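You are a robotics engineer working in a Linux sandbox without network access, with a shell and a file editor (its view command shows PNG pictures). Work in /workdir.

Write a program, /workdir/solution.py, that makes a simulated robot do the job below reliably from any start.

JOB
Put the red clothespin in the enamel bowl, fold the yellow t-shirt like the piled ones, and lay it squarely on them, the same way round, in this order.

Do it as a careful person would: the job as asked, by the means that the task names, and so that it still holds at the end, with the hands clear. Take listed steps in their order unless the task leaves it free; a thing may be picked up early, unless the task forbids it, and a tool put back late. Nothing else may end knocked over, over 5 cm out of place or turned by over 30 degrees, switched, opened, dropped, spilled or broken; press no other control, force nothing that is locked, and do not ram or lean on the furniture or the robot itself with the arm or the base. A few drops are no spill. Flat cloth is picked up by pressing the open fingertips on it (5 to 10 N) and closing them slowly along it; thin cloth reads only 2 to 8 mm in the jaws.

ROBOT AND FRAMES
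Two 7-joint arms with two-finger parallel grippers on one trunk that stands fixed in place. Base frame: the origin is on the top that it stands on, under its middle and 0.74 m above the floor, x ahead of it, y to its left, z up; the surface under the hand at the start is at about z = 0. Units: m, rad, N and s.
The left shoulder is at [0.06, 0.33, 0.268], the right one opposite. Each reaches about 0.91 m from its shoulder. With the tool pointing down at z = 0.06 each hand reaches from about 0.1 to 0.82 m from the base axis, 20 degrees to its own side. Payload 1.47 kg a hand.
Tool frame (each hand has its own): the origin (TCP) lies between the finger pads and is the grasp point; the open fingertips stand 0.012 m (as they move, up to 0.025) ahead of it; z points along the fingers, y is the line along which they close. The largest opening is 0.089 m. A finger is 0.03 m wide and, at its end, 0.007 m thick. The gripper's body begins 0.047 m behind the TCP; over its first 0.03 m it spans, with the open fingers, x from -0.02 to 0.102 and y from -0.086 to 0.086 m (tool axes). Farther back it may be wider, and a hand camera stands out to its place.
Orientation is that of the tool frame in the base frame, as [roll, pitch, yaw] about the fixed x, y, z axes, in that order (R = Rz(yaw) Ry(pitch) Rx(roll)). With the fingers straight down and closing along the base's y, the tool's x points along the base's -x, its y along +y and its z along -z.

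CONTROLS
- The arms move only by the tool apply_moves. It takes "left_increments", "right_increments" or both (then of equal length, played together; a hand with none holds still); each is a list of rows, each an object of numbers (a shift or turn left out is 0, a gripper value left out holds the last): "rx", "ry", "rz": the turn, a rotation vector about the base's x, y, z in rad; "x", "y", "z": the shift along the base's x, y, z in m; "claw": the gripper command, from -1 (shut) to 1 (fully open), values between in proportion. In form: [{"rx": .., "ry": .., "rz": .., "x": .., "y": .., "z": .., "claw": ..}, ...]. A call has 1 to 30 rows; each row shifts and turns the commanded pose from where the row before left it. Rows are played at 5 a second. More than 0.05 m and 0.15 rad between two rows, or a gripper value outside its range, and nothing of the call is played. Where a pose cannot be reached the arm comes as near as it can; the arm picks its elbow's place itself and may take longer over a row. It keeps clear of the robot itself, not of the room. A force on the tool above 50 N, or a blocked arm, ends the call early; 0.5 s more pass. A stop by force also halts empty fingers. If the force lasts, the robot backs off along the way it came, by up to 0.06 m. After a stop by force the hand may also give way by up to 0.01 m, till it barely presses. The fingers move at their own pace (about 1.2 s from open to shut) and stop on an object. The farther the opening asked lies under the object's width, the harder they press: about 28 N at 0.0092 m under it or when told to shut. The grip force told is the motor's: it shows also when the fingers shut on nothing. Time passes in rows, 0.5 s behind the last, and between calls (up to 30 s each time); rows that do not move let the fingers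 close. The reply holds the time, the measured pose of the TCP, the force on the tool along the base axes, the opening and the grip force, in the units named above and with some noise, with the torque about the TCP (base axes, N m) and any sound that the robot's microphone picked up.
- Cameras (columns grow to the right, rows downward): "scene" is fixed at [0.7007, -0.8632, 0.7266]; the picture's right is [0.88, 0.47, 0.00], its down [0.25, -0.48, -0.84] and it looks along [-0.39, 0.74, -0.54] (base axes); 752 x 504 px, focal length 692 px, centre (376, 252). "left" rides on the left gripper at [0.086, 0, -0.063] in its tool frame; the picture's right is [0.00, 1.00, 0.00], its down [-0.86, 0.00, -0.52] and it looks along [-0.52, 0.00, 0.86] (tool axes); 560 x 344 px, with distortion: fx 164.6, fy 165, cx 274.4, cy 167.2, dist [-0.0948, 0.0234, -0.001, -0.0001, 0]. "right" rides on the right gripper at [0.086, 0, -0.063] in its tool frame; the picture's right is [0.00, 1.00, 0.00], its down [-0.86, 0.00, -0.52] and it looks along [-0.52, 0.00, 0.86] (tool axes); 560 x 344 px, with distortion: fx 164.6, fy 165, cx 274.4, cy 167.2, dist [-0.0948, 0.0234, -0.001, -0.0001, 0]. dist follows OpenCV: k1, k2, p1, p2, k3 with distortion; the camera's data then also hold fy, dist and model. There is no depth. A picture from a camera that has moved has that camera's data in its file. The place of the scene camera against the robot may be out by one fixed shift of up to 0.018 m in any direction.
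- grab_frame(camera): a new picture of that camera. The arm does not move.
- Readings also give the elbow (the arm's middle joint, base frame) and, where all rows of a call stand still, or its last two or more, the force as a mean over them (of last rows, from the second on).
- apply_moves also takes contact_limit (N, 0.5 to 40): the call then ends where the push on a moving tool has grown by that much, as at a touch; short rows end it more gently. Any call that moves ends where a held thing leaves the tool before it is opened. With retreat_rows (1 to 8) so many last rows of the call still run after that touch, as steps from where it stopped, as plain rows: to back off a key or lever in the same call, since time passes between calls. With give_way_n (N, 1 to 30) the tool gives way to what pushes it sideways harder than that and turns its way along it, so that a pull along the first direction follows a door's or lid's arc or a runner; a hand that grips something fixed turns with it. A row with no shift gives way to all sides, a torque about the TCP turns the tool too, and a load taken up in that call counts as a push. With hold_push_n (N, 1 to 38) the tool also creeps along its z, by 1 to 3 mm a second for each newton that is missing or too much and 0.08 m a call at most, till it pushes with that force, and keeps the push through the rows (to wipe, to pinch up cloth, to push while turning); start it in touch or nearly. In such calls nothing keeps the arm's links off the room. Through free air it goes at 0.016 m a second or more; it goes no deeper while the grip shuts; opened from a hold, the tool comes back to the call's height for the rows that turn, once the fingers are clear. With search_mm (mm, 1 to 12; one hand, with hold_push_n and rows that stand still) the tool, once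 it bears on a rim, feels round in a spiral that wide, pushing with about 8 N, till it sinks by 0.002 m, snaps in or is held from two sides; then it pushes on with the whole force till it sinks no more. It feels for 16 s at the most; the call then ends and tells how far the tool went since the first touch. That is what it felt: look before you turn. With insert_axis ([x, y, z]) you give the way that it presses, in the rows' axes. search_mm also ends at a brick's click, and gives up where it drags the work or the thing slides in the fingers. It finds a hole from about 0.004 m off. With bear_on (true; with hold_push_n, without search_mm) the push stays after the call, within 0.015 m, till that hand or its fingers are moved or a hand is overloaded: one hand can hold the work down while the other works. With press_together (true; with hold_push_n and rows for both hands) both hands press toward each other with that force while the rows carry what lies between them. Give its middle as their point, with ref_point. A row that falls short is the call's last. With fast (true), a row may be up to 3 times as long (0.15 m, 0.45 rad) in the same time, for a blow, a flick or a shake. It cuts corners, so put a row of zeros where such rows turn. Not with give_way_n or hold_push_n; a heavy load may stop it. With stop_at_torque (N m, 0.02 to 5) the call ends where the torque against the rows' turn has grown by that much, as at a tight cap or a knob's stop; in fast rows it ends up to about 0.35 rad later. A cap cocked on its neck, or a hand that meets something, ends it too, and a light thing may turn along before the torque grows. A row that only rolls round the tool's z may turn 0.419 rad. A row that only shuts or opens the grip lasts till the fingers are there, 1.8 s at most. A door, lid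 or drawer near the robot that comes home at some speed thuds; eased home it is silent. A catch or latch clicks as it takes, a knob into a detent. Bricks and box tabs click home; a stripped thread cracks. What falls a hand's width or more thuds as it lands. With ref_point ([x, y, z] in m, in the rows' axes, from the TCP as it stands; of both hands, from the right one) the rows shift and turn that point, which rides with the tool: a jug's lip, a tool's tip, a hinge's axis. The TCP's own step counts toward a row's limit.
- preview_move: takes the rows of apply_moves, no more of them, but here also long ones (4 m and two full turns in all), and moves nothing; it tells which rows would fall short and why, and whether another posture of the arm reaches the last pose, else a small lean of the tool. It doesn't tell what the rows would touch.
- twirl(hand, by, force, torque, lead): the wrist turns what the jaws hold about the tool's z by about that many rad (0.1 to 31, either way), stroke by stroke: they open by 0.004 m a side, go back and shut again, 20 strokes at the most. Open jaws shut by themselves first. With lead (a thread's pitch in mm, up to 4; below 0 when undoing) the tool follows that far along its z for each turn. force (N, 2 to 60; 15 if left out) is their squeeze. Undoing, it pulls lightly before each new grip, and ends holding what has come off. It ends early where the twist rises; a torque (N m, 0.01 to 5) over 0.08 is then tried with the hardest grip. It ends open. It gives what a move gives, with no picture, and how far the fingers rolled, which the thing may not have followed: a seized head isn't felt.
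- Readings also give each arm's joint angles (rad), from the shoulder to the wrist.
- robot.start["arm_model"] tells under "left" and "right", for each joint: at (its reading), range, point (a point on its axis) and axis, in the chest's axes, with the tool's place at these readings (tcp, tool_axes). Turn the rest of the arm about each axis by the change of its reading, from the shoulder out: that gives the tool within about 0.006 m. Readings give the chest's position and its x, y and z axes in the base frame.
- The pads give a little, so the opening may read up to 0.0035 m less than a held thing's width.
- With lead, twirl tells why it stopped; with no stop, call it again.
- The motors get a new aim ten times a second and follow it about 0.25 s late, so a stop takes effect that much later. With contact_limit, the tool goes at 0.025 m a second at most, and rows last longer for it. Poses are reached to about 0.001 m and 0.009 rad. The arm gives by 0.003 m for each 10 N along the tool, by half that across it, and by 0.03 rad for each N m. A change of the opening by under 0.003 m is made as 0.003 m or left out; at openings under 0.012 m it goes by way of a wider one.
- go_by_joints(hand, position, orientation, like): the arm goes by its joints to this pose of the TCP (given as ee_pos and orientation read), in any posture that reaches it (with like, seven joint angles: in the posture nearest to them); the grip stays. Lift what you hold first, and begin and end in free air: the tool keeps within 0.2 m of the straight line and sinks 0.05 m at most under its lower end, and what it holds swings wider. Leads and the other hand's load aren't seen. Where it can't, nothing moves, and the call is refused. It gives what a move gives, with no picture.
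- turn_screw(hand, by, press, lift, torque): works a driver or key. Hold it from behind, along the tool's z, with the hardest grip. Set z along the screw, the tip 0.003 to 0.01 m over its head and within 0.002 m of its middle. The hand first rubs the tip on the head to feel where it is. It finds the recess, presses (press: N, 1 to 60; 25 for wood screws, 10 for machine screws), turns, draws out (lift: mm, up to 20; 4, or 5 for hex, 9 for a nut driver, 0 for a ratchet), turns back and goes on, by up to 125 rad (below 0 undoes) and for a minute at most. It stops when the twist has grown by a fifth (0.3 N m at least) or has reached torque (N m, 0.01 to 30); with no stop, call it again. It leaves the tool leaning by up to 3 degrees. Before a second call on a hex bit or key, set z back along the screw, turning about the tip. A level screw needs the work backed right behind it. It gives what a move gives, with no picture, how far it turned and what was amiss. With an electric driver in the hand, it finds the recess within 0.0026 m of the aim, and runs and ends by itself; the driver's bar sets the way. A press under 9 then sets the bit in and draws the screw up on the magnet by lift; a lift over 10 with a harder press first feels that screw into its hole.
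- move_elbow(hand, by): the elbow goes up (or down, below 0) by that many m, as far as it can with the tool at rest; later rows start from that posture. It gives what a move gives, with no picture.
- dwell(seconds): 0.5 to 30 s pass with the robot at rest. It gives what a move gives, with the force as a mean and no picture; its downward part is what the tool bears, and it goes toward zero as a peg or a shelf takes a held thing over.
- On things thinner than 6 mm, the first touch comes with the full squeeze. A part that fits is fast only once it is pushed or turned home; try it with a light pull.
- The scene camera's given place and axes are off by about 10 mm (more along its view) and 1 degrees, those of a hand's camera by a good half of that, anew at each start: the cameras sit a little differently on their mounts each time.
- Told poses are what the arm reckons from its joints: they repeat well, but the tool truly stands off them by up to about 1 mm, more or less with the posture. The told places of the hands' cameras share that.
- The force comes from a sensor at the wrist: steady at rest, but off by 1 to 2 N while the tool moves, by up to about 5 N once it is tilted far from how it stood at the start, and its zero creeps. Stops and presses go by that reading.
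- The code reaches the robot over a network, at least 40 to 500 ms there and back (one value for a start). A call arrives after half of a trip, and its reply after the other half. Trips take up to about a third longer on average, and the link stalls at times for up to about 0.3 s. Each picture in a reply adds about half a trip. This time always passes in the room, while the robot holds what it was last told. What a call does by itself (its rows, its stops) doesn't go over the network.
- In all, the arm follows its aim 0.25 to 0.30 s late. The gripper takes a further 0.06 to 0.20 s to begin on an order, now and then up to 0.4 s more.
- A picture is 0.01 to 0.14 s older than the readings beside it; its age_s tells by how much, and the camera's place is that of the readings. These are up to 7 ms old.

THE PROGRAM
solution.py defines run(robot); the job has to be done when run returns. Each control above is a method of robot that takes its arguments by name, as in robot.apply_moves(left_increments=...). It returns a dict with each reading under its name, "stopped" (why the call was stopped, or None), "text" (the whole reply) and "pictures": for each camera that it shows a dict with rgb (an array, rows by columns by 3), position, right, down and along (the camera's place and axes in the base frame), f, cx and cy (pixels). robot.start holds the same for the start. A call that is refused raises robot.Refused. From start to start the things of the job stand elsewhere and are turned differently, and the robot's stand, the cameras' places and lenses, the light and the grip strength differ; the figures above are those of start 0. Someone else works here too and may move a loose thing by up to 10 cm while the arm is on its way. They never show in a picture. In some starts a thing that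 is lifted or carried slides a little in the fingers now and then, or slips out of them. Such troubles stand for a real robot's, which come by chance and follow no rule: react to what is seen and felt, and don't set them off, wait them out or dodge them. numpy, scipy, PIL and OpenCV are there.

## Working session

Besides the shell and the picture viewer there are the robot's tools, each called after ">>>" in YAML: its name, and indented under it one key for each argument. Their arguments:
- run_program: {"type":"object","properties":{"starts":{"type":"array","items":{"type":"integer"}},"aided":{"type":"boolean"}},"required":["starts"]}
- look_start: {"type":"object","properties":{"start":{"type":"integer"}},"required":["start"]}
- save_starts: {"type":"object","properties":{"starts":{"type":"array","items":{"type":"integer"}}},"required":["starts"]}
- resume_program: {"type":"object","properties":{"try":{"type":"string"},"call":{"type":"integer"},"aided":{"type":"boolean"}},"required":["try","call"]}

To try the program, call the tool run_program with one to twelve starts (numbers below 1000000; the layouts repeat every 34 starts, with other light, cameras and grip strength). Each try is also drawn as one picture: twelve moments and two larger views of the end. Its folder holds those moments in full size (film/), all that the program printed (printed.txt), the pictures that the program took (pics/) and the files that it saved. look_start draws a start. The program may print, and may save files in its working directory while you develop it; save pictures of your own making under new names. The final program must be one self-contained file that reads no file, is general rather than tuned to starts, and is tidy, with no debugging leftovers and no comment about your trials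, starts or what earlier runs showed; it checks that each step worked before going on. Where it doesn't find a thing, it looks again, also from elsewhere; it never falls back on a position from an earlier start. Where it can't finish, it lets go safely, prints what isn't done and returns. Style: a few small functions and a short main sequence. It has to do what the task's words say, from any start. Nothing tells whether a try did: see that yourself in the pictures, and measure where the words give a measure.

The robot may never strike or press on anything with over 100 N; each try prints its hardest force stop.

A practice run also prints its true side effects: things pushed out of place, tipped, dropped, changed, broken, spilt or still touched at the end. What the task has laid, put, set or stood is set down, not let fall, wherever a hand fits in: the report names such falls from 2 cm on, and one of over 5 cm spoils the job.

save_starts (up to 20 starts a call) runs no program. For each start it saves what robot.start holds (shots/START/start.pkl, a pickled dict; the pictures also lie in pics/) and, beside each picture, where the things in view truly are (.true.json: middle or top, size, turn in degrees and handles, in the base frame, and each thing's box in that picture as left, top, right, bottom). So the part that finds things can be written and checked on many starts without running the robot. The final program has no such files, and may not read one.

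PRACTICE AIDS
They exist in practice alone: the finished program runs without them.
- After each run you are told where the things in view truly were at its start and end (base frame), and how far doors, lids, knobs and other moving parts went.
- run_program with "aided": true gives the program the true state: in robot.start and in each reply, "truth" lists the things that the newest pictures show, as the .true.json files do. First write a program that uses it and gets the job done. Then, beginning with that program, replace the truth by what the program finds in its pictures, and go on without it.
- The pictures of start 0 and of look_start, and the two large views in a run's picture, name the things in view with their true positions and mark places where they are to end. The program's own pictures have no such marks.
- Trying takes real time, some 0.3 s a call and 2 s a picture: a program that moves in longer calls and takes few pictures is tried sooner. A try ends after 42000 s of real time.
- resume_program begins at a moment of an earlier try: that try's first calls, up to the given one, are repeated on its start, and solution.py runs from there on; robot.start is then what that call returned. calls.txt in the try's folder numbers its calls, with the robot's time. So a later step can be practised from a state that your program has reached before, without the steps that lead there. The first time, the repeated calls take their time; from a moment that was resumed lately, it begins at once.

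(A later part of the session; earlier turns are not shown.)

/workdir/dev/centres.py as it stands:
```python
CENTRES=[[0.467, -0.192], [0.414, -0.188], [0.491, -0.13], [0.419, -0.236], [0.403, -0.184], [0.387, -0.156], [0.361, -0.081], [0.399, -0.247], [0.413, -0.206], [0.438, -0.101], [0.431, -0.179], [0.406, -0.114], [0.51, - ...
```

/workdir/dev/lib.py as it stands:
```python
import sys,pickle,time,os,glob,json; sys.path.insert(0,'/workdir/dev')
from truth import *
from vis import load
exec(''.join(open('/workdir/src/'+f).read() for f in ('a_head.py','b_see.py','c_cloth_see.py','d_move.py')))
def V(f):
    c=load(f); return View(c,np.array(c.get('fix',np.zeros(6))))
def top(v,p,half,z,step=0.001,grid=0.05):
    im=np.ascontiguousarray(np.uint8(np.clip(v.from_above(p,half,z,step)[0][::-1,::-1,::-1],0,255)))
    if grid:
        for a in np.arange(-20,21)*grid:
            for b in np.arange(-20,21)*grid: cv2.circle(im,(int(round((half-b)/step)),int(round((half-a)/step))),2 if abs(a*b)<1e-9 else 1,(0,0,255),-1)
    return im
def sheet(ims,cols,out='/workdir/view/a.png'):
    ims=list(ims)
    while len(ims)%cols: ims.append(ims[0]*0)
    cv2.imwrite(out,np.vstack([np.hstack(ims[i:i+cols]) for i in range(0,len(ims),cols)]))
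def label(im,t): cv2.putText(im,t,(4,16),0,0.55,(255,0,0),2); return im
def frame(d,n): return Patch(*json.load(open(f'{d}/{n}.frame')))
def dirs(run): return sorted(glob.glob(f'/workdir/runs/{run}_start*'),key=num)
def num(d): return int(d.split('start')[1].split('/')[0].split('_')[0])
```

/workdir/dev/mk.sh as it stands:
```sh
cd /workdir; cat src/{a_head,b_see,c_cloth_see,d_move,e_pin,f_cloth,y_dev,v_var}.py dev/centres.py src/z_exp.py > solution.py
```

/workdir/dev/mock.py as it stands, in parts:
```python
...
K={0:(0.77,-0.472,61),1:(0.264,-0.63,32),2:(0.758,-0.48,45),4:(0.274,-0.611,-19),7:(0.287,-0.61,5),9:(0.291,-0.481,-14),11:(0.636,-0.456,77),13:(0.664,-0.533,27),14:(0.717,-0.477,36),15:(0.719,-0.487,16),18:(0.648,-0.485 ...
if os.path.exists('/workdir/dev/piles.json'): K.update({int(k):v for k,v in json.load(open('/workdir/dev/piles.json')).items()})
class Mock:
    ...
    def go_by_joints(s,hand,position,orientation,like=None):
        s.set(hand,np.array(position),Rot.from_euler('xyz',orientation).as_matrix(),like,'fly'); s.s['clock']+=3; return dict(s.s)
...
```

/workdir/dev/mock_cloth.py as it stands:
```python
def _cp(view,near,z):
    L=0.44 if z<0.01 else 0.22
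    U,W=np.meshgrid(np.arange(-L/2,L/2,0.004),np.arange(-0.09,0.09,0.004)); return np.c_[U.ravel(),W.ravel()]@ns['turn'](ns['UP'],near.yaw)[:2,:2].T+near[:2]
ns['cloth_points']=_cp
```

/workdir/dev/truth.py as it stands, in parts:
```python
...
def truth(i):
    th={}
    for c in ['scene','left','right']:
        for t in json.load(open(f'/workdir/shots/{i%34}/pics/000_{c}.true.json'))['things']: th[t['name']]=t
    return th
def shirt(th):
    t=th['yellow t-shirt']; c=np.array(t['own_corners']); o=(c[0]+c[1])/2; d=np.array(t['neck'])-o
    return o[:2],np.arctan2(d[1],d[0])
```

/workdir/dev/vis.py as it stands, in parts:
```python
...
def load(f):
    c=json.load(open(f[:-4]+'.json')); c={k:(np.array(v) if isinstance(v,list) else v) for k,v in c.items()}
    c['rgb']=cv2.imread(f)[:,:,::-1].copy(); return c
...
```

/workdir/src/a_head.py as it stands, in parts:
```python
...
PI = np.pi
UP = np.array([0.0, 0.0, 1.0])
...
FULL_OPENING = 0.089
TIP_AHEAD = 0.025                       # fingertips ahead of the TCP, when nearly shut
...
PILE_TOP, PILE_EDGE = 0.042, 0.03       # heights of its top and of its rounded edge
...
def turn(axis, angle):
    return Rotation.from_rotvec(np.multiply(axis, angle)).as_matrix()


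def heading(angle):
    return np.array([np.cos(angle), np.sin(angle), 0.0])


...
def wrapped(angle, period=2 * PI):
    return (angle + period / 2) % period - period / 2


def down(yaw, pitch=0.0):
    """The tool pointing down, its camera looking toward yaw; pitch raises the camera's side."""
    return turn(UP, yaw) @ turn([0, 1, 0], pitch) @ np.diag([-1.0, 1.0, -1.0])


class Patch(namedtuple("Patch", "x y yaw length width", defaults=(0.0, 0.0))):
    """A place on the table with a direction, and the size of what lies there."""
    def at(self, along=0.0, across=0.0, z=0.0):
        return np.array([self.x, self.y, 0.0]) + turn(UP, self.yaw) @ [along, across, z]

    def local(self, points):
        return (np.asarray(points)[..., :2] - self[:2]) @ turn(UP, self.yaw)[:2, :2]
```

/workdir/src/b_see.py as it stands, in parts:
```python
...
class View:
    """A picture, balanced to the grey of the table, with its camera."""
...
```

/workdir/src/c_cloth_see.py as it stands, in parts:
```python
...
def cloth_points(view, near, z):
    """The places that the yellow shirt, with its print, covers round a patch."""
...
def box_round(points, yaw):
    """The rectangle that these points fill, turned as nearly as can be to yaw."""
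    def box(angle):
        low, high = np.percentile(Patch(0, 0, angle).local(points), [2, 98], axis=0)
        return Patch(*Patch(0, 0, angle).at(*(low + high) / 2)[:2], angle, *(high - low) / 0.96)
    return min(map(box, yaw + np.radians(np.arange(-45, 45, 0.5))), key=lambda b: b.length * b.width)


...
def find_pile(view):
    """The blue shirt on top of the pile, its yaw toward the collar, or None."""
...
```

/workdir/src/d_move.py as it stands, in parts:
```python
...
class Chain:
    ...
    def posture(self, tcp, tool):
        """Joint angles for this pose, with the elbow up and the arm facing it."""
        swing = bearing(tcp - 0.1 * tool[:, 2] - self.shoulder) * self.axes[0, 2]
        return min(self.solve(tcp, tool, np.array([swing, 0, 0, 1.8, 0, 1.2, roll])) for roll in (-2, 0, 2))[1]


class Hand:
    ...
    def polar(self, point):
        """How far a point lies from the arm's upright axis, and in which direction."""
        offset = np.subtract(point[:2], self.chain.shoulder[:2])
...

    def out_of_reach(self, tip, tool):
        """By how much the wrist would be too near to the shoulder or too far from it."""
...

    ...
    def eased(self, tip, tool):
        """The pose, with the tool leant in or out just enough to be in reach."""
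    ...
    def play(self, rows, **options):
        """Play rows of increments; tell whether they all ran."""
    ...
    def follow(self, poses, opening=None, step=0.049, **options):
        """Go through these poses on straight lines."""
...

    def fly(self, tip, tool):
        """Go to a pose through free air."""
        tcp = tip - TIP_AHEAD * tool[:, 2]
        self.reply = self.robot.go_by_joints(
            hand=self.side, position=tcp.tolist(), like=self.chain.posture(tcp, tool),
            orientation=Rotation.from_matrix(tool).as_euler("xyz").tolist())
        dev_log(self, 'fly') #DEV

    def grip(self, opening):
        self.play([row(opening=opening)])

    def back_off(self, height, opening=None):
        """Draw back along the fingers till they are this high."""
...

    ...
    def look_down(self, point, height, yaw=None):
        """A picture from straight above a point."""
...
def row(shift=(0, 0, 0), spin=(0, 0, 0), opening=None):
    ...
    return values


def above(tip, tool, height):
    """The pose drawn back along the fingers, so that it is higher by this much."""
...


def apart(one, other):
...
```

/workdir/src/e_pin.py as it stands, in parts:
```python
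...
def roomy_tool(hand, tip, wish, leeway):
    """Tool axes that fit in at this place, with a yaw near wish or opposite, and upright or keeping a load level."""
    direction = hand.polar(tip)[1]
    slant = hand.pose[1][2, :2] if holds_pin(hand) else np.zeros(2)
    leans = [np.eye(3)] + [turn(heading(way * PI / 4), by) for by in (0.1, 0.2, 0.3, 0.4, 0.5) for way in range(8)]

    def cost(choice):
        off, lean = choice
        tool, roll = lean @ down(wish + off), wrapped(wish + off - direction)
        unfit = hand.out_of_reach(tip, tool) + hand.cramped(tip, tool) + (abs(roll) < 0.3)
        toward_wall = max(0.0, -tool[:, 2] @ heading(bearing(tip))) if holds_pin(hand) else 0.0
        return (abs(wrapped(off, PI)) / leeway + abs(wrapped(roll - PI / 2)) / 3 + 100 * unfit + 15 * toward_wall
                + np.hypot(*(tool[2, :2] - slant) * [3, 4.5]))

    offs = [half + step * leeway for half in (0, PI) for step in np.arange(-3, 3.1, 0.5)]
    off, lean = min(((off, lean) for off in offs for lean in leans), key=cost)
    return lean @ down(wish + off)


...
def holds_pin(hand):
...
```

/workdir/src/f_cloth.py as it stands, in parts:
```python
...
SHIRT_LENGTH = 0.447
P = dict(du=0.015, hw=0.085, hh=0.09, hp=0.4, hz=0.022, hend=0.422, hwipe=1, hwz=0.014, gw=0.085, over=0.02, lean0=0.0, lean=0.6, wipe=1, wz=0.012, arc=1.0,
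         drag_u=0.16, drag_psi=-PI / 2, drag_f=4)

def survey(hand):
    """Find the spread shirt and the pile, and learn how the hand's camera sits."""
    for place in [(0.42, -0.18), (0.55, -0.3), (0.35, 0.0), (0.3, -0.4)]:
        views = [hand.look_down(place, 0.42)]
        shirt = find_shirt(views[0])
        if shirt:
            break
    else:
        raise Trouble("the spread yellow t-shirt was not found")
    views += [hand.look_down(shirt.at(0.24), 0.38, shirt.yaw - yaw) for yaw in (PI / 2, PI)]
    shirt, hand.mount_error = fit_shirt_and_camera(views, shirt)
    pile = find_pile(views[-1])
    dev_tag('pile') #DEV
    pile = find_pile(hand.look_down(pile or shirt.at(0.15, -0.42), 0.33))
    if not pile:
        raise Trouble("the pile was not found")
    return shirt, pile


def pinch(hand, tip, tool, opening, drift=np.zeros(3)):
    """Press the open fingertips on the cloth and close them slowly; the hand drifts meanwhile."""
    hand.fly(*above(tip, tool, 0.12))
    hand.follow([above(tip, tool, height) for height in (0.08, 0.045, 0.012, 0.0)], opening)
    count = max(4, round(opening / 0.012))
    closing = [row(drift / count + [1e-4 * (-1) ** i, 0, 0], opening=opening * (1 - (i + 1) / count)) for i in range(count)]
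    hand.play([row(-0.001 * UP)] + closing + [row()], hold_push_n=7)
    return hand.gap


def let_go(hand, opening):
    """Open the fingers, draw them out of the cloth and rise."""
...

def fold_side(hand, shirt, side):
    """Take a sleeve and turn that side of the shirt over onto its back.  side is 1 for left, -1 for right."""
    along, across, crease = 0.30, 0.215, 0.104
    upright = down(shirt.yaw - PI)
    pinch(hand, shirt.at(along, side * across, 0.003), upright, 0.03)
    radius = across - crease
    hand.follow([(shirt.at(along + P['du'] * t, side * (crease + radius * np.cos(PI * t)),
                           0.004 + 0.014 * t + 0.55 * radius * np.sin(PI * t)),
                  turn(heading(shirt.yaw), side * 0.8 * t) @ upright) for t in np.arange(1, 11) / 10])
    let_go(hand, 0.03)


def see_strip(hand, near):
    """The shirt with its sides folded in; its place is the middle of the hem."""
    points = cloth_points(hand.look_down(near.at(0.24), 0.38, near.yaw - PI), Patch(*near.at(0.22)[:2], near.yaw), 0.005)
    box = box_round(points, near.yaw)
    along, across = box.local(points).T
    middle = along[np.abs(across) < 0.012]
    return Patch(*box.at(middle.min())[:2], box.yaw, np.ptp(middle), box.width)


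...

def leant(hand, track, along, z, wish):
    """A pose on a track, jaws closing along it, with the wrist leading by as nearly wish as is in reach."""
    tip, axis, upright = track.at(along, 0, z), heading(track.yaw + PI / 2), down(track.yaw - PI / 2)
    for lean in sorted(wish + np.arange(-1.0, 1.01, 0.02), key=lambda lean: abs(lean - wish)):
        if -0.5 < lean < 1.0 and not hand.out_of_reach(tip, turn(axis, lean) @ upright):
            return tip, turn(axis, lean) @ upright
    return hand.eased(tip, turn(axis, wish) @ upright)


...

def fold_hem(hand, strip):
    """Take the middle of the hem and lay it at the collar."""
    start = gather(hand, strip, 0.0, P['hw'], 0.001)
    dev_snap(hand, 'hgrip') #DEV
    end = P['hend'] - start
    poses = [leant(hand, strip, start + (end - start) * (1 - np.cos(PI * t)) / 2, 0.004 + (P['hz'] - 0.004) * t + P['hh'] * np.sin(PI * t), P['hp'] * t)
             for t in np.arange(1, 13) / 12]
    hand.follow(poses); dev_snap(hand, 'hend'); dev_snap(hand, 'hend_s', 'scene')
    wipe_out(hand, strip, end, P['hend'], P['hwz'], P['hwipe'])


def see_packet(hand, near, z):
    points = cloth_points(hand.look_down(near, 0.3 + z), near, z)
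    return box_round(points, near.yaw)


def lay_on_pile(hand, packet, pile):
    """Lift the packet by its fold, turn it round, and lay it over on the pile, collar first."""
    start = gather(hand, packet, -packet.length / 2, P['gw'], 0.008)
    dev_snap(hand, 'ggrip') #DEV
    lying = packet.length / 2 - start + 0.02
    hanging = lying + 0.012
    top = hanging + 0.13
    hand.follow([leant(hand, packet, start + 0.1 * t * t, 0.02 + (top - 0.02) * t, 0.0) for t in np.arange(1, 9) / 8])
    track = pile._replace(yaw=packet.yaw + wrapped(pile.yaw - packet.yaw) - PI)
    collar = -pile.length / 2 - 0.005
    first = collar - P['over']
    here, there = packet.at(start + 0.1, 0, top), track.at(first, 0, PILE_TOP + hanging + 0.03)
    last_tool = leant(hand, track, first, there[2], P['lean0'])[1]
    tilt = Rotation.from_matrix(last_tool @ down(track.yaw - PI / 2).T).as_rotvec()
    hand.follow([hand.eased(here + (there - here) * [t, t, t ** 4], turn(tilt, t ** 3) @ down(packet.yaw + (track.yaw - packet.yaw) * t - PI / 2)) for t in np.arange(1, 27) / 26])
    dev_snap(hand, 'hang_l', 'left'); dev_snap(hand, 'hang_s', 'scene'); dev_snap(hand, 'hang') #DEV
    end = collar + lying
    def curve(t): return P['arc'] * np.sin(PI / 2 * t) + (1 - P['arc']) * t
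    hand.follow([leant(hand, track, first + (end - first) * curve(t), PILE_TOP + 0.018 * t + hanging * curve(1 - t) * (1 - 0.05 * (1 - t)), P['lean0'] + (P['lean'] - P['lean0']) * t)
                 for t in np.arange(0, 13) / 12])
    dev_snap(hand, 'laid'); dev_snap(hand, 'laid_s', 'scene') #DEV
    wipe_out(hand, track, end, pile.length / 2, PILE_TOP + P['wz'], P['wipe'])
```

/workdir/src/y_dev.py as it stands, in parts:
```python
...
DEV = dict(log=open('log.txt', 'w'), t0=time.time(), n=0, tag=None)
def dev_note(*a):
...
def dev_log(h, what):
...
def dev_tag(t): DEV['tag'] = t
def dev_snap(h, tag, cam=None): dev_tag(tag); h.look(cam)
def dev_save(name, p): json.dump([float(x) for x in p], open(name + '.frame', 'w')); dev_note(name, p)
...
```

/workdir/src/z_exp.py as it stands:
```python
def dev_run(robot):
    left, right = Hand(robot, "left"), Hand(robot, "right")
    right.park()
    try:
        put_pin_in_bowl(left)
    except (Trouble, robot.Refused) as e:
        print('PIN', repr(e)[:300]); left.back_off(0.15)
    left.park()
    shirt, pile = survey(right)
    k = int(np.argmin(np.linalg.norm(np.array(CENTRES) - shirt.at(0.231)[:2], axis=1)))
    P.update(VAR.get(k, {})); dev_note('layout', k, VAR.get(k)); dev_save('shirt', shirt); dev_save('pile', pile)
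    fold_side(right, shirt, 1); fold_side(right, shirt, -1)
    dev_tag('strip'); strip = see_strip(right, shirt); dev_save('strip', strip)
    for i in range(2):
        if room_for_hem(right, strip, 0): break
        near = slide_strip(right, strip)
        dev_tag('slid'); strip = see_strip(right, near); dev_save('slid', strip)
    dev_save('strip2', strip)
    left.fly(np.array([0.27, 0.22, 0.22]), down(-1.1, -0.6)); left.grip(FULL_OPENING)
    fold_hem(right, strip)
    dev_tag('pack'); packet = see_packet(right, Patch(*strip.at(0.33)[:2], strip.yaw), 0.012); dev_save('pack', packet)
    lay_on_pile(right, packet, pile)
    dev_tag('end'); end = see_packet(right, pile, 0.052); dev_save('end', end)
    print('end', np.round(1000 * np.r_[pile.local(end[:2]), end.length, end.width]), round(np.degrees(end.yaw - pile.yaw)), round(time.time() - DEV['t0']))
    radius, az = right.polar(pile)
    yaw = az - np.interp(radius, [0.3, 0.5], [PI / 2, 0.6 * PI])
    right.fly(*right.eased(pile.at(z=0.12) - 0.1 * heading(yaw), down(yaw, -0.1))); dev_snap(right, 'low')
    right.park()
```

View /workdir/view/a.png

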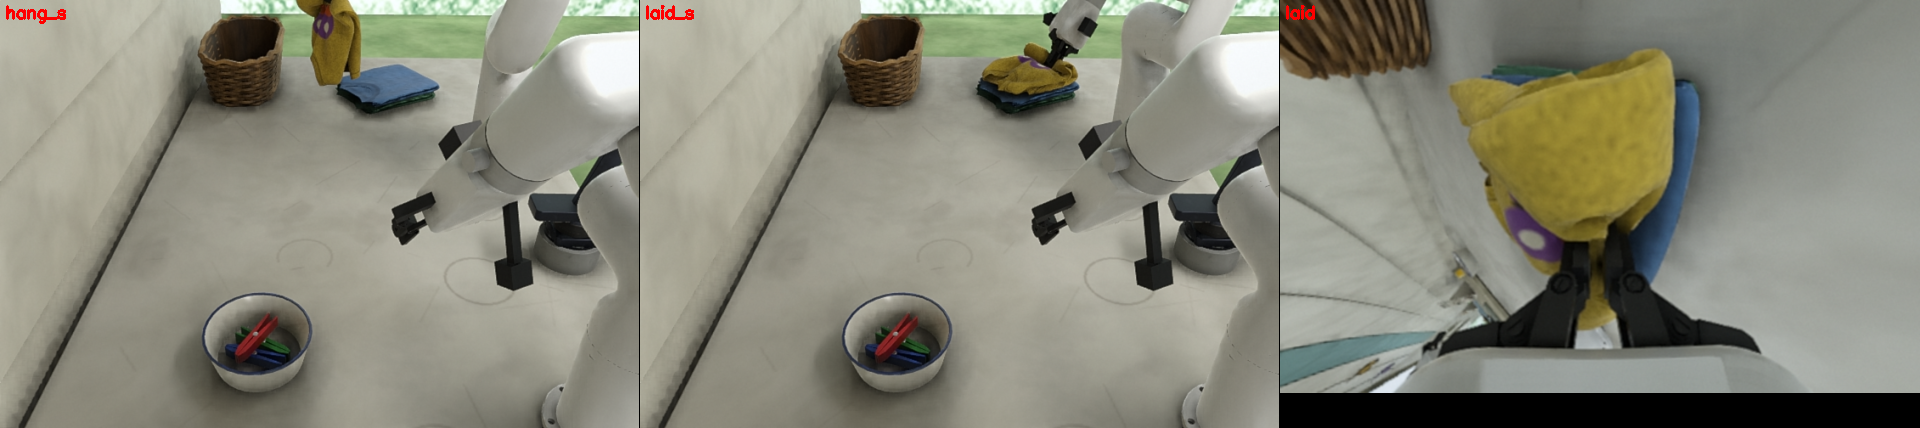

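```bash
cd /workdir
python3 - <<'E'
s=open('src/f_cloth.py').read()
head=s[:s.index('P = dict(')]
survey=s[s.index('def survey'):s.index('def pinch')]
pinch=s[s.index('def pinch'):s.index('def fold_side')]
strip=s[s.index('def see_strip'):s.index('def fold_hem')] if 'def leant' not in s else s[s.index('def see_strip'):s.index('def leant')]
new=head+'''P = dict(du=0.015, swipe=0, swz=0.013, hw=0.055, hh=0.1, hp=0.35, hz=0.022, hend=0.422, hwz=0.015, gw=0.085, over=0.025, lean0=0.0, lean=0.2, wz=0.02, arc=1.0,
         drag_u=0.16, drag_psi=-PI / 2, drag_f=4, su=0.05, sz=0.010, s0=0.05, nz=0.012, fake=(0, 0, 0))


'''+survey+pinch+'''class Track:
    """A line on the table that a hand works along, its jaws closing along it or across it."""

    def __init__(self, hand, line, tool_yaw=None):
        self.hand, self.line = hand, line
        self.upright = down(line.yaw - PI / 2 if tool_yaw is None else tool_yaw)

    def pose(self, along, z, lean=0.0):
        """The wrist leads the fingertips by this lean, or by the nearest one that is in reach."""
        tip, axis = self.line.at(along, 0, z), heading(self.line.yaw + PI / 2)
        for change in sorted(np.arange(-1.0, 1.01, 0.02), key=abs):
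            tool = turn(axis, lean + change) @ self.upright
            if -0.5 < lean + change < 1.0 and not self.hand.out_of_reach(tip, tool):
                return tip, tool
        return self.hand.eased(tip, turn(axis, lean) @ self.upright)


def gather(track, edge, width, thickness):
    """Push an edge up against a finger that stands on the cloth.  Gives that finger's place along the track."""
    tip, tool = track.pose(edge - 0.008 + width / 2, 0.003 + thickness, -thickness / width)
    pinch(track.hand, tip, tool, width, width / 2 * heading(track.line.yaw))
    return edge - 0.008 + width


def turn_over(track, start, end, height, lean, last_z):
    """Carry the held edge over in an arch, as one turns a page."""
    track.hand.follow([track.pose(start + (end - start) * (1 - np.cos(PI * t)) / 2,
                                  0.004 + (last_z - 0.004) * t + height * np.sin(PI * t), lean * t) for t in np.arange(1, 11) / 10])


def wipe_out(track, start, end, z):
    """Let go of a gathered edge and brush it flat with the trailing finger."""
    hand = track.hand
    hand.follow([track.pose(start, z + 0.004, 0.1)] + [track.pose(start + 0.004 * i, z + 0.002, 0.1) for i in (1, 2)])
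    hand.follow([track.pose(start + 0.01 + 0.001 * i, z, 0.05) for i in (1, 2, 3)] +
                [track.pose(along, z - 0.001, 0.05) for along in np.arange(start + 0.025, end + 0.04, 0.012)] +
                [track.pose(end + 0.035, z + rise, 0.05) for rise in (0.03, 0.1)], 0.04)


def fold_side(hand, shirt, side):
    """Take a sleeve and turn that side of the shirt over onto its back.  side is 1 for left, -1 for right."""
    span = 0.222
    track = Track(hand, Patch(*shirt.at(0.30, side * 0.215)[:2], shirt.yaw - side * (PI / 2 - P['du'] / span)), shirt.yaw - PI)
    pinch(hand, *track.pose(0.0, 0.003), 0.03)
    turn_over(track, 0.0, span, 0.061, 0.8, 0.018)
    if P['swipe']:
        wipe_out(track, span, span + 0.03, P['swz'])
    else:
        let_go(hand, 0.03)


'''+strip+'''def fold_hem(hand, strip):
    """Take the middle of the hem and lay it at the collar."""
    track = Track(hand, strip)
    start = gather(track, 0.0, P['hw'], 0.001)
    turn_over(track, start, P['hend'] - start, P['hh'], P['hp'], P['hz'])
    dev_snap(hand, 'hend') #DEV
    wipe_out(track, P['hend'] - start, P['hend'], P['hwz'])


def see_packet(hand, near, z):
    points = cloth_points(hand.look_down(near, 0.3 + z), near, z)
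    return box_round(points, near.yaw)


def lay_on_pile(hand, packet, pile):
    """Lift the packet by its fold, turn it round, and lay it over on the pile, collar first."""
    lift = Track(hand, packet)
    start = gather(lift, -packet.length / 2, P['gw'], 0.008)
    lying = packet.length / 2 - start + 0.02
    hanging = lying + 0.012
    top = hanging + 0.13
    hand.follow([lift.pose(start + 0.1 * t * t, 0.02 + (top - 0.02) * t) for t in np.arange(1, 9) / 8])
    spin = wrapped(pile.yaw - packet.yaw) - PI
    lay = Track(hand, pile._replace(yaw=packet.yaw + spin))
    collar = -pile.length / 2 - 0.005
    first, end = collar - P['over'], collar + lying
    here, (there, last_tool) = hand.pose[0], lay.pose(first, PILE_TOP + hanging + 0.03, P['lean0'])
    tilt = Rotation.from_matrix(last_tool @ lay.upright.T).as_rotvec()
    hand.follow([hand.eased(here + (there - here) * [t, t, t ** 4], turn(tilt, t ** 3) @ turn(UP, spin * t) @ lift.upright) for t in np.arange(1, 27) / 26])
    dev_snap(hand, 'hang_s', 'scene'); dev_snap(hand, 'hang') #DEV
    def curve(t): return P['arc'] * np.sin(PI / 2 * t) + (1 - P['arc']) * t
    hand.follow([lay.pose(first + (end - first) * curve(t), PILE_TOP + (P['wz'] + 0.004) * t + hanging * curve(1 - t) * (1 - 0.05 * (1 - t)), P['lean0'] + (P['lean'] - P['lean0']) * t)
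                 for t in np.arange(0, 13) / 12])
    dev_snap(hand, 'laid'); dev_snap(hand, 'laid_s', 'scene') #DEV
    wipe_out(lay, end, pile.length / 2, PILE_TOP + P['wz'])


def shortened(opening):
    """By how much the fingers fall short of their full length at this opening."""
    return 0.055 * (1 - np.cos(np.arcsin(opening / 0.11 - 0.15)))


def spread_collar(hand, packet):
    """Set the fingertips on the cloth below the collar and part them, which draws out a pleat."""
    track = Track(hand, packet._replace(yaw=packet.yaw - PI), packet.yaw - PI)
    z = PILE_TOP + P['sz'] - shortened(P['s0'])
    tip, tool = track.pose(-P['su'], z)
    tip = tip + 0.015 * abs(tool[2, 0]) * UP
    hand.fly(*above(tip, tool, 0.1))
    hand.follow([above(tip, tool, height) for height in (0.07, 0.04, 0.015, 0.0)], P['s0'])
    openings = np.linspace(P['s0'], FULL_OPENING, 7)
    hand.play([row(tool[:, 2] * (shortened(b) - shortened(a)), opening=b) for a, b in zip(openings, openings[1:])] + [row()])
    hand.back_off(PILE_TOP + 0.1)


def nudge(hand, packet, goal):
    """Set the open fingertips on the packet and slide it to the goal."""
    spin = wrapped(goal.yaw - packet.yaw)
    along = np.clip(packet.local(goal[:2])[0] * 2, -0.04, 0.04)
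    z = PILE_TOP + P['nz'] - shortened(FULL_OPENING)
    poses = []
    for t in np.linspace(0, 1, int(max(apart(packet, goal), abs(spin) * 0.05) / 0.005) + 3):
        x, y, yaw = np.add(packet[:3], t * np.array([goal.x - packet.x, goal.y - packet.y, spin]))
        tip, tool = Track(hand, Patch(x, y, yaw - PI), yaw - PI).pose(-along, z)
        poses.append((tip + 0.015 * abs(tool[2, 0]) * UP, tool))
    hand.fly(*above(*poses[0], 0.1))
    hand.follow([above(*poses[0], height) for height in (0.07, 0.04, 0.015, 0.0)] + poses, FULL_OPENING)
    hand.back_off(PILE_TOP + 0.1)
'''
open('src/f_cloth.py','w').write(new)

s=open('src/d_move.py').read()
old=s[s.index('    def fly('):s.index('    def grip(')]
s=s.replace(old,'''    def swing(self, tip, tool):
        tcp = tip - TIP_AHEAD * tool[:, 2]
        self.reply = self.robot.go_by_joints(
            hand=self.side, position=tcp.tolist(), like=self.chain.posture(tcp, tool),
            orientation=Rotation.from_matrix(tool).as_euler("xyz").tolist())
        dev_log(self, 'fly') #DEV

    def fly(self, tip, tool):
        """Go to a pose through free air; where there is no direct way, by way of an upright pose higher up."""
        try:
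            self.swing(tip, tool)
        except self.robot.Refused:
            dev_note('REFUSED', tip, tool[:, 2], tool[:, 0]) #DEV
            radius, direction = self.polar((tip + self.pose[0]) / 2)
            middle = self.chain.shoulder + np.clip(radius, 0.3, 0.4) * heading(direction)
            self.swing(middle, down(direction + PI))
            self.swing(tip, tool)

''')
open('src/d_move.py','w').write(s)

s=open('src/e_pin.py').read()
s=s.replace("slant = hand.pose[1][2, :2] if holds_pin(hand)","slant = np.clip(hand.pose[1][2, :2], -0.25, 0.25) if holds_pin(hand)")
open('src/e_pin.py','w').write(s)

s=open('src/z_exp.py').read()
s=s.replace("    left.fly(np.array([0.27, 0.22, 0.22]), down(-1.1, -0.6)); left.grip(FULL_OPENING)\n","")
a=s.index("    dev_tag('end')"); b=s.index("    radius, az = ")
s=s[:a]+'''    def see(tag):
        dev_tag(tag); end = see_packet(right, pile, 0.056); dev_save(tag, end)
        print(tag, np.round(1000 * np.r_[pile.local(end[:2]), end.length, end.width]).astype(int), round(np.degrees(end.yaw - pile.yaw)), end=' ')
        return end
    end = see('end')
    spread_collar(right, end)
    end = see('spread')
    nudge(right, end, Patch(*pile.at(*P['fake'][:2])[:2], pile.yaw + P['fake'][2]))
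    end = see('nudged')
    print(round(time.time() - DEV['t0']))
'''+s[b:]
open('src/z_exp.py','w').write(s)
open('src/v_var.py','w').write('''

VAR = {0: dict(swipe=1, hw=0.06, fake=(0.02, 0, 0)), 2: dict(hw=0.045, wz=0.023, su=0.06, s0=0.035, fake=(0, 0.02, 0)), 20: dict(swipe=1, hw=0.05, hwz=0.018, over=0.04, sz=0.013, fake=(0, 0, 0.15)),
       15: dict(hw=0.06, hwz=0.018, over=0.04, su=0.03, nz=0.014, fake=(0.02, -0.015, 0)), 26: dict(swipe=1, swz=0.016, hw=0.045, hp=0.2, wz=0.018, su=0.07, sz=0.008, fake=(0, 0, -0.15)),
       11: dict(hw=0.06, hp=0.2, lean0=-0.25, lean=0.1, wz=0.023, nz=0.01, fake=(-0.02, 0, 0.1)),
       22: dict(swipe=1, hw=0.055, lean0=-0.25, fake=(0.025, 0, 0)), 24: dict(swipe=1, swz=0.016, hw=0.05, hh=0.12, wz=0.025, over=0.04, s0=0.035, fake=(0, -0.02, 0)),
       21: dict(hw=0.06, hh=0.12, wz=0.018, over=0.01, su=0.06, sz=0.013, nz=0.014), 4: dict(hw=0.045, hh=0.12, lean0=-0.4, lean=0.0, su=0.03, fake=(0.01, 0.015, -0.1)),
       29: dict(swipe=1, hw=0.055, hh=0.08, over=0.05, lean=0.5, sz=0.008), 16: dict(hw=0.07, hh=0.1, gw=0.075, wz=0.022, nz=0.016, fake=(0.02, 0, 0))}
''')
E
bash dev/mk.sh; python3 dev/mock.py 0 2 20 15 26 11 22 24 21 4 29 16 2>&1 | cut -c1-200 | grep -v "^end\|clock" | head -40
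```

```text
start 0
start 2
start 20
start 15
start 26
start 11
start 22
start 24
start 21
start 4
start 29
  IK row ['dev_run', 'lay_on_pile', 'wipe_out', 'follow', 'play'] right [ 0.06 -0.47  0.09] 0.018 [-2.3 -0.9  0.   3.2  0.5  1.2 -0.9]
  IK row ['dev_run', 'lay_on_pile', 'wipe_out', 'follow', 'play'] right [ 0.06 -0.47  0.09] 0.055 [-2.2 -1.2  0.   3.2  0.4  1.3 -0.6]
  IK row ['dev_run', 'lay_on_pile', 'wipe_out', 'follow', 'play'] right [ 0.07 -0.47  0.09] 0.081 [-2.  -1.4  0.   3.2  0.3  1.3 -0.3]
  IK row ['dev_run', 'lay_on_pile', 'wipe_out', 'follow', 'play'] right [ 0.07 -0.47  0.09] 0.091 [-1.7 -1.5  0.   3.2  0.2  1.4 -0.1]
  IK row ['dev_run', 'lay_on_pile', 'wipe_out', 'follow', 'play'] right [ 0.07 -0.48  0.09] 0.082 [-1.5 -1.5  0.   3.2  0.   1.3  0.2]
  IK row ['dev_run', 'lay_on_pile', 'wipe_out', 'follow', 'play'] right [ 0.08 -0.48  0.09] 0.055 [-1.3 -1.3 -0.   3.2 -0.1  1.2  0.5]
  IK row ['dev_run', 'lay_on_pile', 'wipe_out', 'follow', 'play'] right [ 0.08 -0.48  0.09] 0.016 [-1.1 -1.  -0.   3.2 -0.3  1.2  0.7]
  IK row ['dev_run', 'lay_on_pile', 'wipe_out', 'follow', 'play'] right [ 0.07 -0.47  0.08] 0.021 [-1.1 -1.  -0.   3.2 -0.3  1.2  0.8]
  IK row ['dev_run', 'lay_on_pile', 'wipe_out', 'follow', 'play'] right [ 0.06 -0.47  0.08] 0.06 [-1.3 -1.2 -0.   3.2 -0.2  1.2  0.5]
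  IK row ['dev_run', 'lay_on_pile', 'wipe_out', 'follow', 'play'] right [ 0.06 -0.47  0.08] 0.086 [-1.5 -1.5 -0.   3.2 -0.1  1.3  0.3]
  IK row ['dev_run', 'lay_on_pile', 'wipe_out', 'follow', 'play'] right [ 0.05 -0.47  0.08] 0.096 [-1.7 -1.5  0.   3.2  0.1  1.4 -0. ]
  IK row ['dev_run', 'lay_on_pile', 'wipe_out', 'follow', 'play'] right [ 0.05 -0.47  0.08] 0.086 [-2.  -1.4  0.   3.2  0.2  1.3 -0.3]
  IK row ['dev_run', 'lay_on_pile', 'wipe_out', 'follow', 'play'] right [ 0.04 -0.47  0.08] 0.059 [-2.2 -1.2  0.   3.2  0.3  1.2 -0.6]
  IK row ['dev_run', 'lay_on_pile', 'wipe_out', 'follow', 'play'] right [ 0.04 -0.47  0.08] 0.021 [-2.3 -0.9  0.   3.2  0.4  1.2 -0.8]
start 16
  IK row ['dev_run', 'lay_on_pile', 'wipe_out', 'follow', 'play'] right [ 0.07 -0.49  0.09] 0.015 [-1.2 -1.  -0.   3.2 -0.3  1.1  0.6]
  IK row ['dev_run', 'lay_on_pile', 'wipe_out', 'follow', 'play'] right [ 0.06 -0.49  0.09] 0.045 [-1.4 -1.1 -0.   3.2 -0.1  1.1  0.4]
  IK row ['dev_run', 'lay_on_pile', 'wipe_out', 'follow', 'play'] right [ 0.06 -0.49  0.09] 0.062 [-1.6 -1.2 -0.   3.2 -0.   1.1  0.1]
  IK row ['dev_run', 'lay_on_pile', 'wipe_out', 'follow', 'play'] right [ 0.05 -0.49  0.09] 0.062 [-1.8 -1.2  0.   3.2  0.1  1.1 -0.2]
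  IK row ['dev_run', 'lay_on_pile', 'wipe_out', 'follow', 'play'] right [ 0.05 -0.49  0.09] 0.045 [-2.  -1.1  0.   3.2  0.3  1.1 -0.4]
  IK row ['dev_run', 'lay_on_pile', 'wipe_out', 'follow', 'play'] right [ 0.04 -0.49  0.09] 0.016 [-2.1 -1.   0.   3.2  0.4  1.1 -0.7]
```

```bash
cd /workdir; python3 - <<'E'
s=open('src/f_cloth.py').read()
a=s.index("        for change in sorted("); b=s.index("def gather")
s=s[:a]+'''        radius, direction = self.hand.polar(tip)
        for angle in np.linspace(lean, 0.0 if radius < 0.4 else -np.sign(np.cos(direction - self.line.yaw)), 80):
            tool = turn(axis, angle) @ self.upright
            if not self.hand.out_of_reach(tip, tool):
                break
        return self.hand.eased(tip, tool)


'''+s[b:]
open('src/f_cloth.py','w').write(s)
E
cat > /tmp/t.py <<'E'
exec(open('/workdir/dev/lib.py').read())
out={}
for i in range(34):
    st=pickle.load(open(f'/workdir/shots/{i}/start.pkl','rb')); r=[find_pile(View(st['pictures'][c])) for c in ('scene','right')]
    fs=sorted(glob.glob(f'/workdir/runs/*_start{i}/pile.frame'))
    p=Patch(*json.load(open(fs[-1]))) if fs else (r[0] or r[1])
    t=truth(i).get('folded blue t-shirt')
    if t: p=Patch(*t['centre'][:2],np.radians(t['yaw']+90))
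    if p: out[i]=(round(p.x,3),round(p.y,3),round(np.degrees(p.yaw)))
    print(i,out.get(i),'%.2f'%np.hypot(p.x-.06,p.y+.33) if p else '',end='; ')
json.dump(out,open('/workdir/dev/piles.json','w'))
E
python3 /tmp/t.py
```

```text
0 (0.769, -0.476, 61) 0.72; 1 (0.26, -0.633, 33) 0.36; 2 (0.756, -0.483, 46) 0.71; 3 None ; 4 (np.float64(0.268), np.float64(-0.678), -18) 0.41; 5 None ; 6 None ; 7 (0.283, -0.611, 6) 0.36; 8 None ; 9 (0.288, -0.48, -13) 0.27; 10 None ; 11 (0.636, -0.456, 77) 0.59; 12 None ; 13 (0.66, -0.536, 27) 0.63; 14 (0.714, -0.481, 37) 0.67; 15 None ; 16 (0.298, -0.49, 34) 0.29; 17 None ; 18 (0.645, -0.486, 31) 0.61; 19 (0.267, -0.59, 15) 0.33; 20 (0.692, -0.55, 57) 0.67; 21 (0.237, -0.518, -5) 0.26; 22 (0.362, -0.72, -16) 0.49; 23 (0.685, -0.475, 14) 0.64; 24 (0.195, -0.585, -10) 0.29; 25 (np.float64(0.287), np.float64(-0.639), 252) 0.38; 26 (np.float64(0.706), np.float64(-0.535), 19) 0.68; 27 (np.float64(0.318), np.float64(-0.607), 22) 0.38; 28 (0.315, -0.548, -26) 0.33; 29 None ; 30 (np.float64(0.335), np.float64(-0.655), 18) 0.43; 31 (0.344, -0.421, 34) 0.30; 32 None ; 33 (np.float64(0.299), np.float64(-0.581), 12) 0.35; 
```

```bash
cd /workdir; sed -i "s/^if os.path.exists('\/workdir\/dev\/piles.json'): K.update({int(k):v for k,v in json.load(open('\/workdir\/dev\/piles.json')).items()})/K={**{int(k):v for k,v in json.load(open('\/workdir\/dev\/piles.json')).items() if abs(v[2])<100},**K}/" dev/mock.py; bash dev/mk.sh; python3 dev/mock.py 0 2 20 15 26 11 22 24 21 4 29 16 2>&1 | cut -c1-200 | grep -v "^end\|clock" | head -40
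```

```text
start 0
start 2
start 20
start 15
start 26
start 11
start 22
start 24
start 21
start 4
start 29
  IK row ['dev_run', 'spread_collar', 'play'] right [ 0.17 -0.49  0.06] 0.004 [-1.  -0.7  0.   3.2 -0.   0.7 -0.8]
spread [ -2  -2 219 180] -1 nudged [ -2  -2 219 180] -1 7
start 16
```

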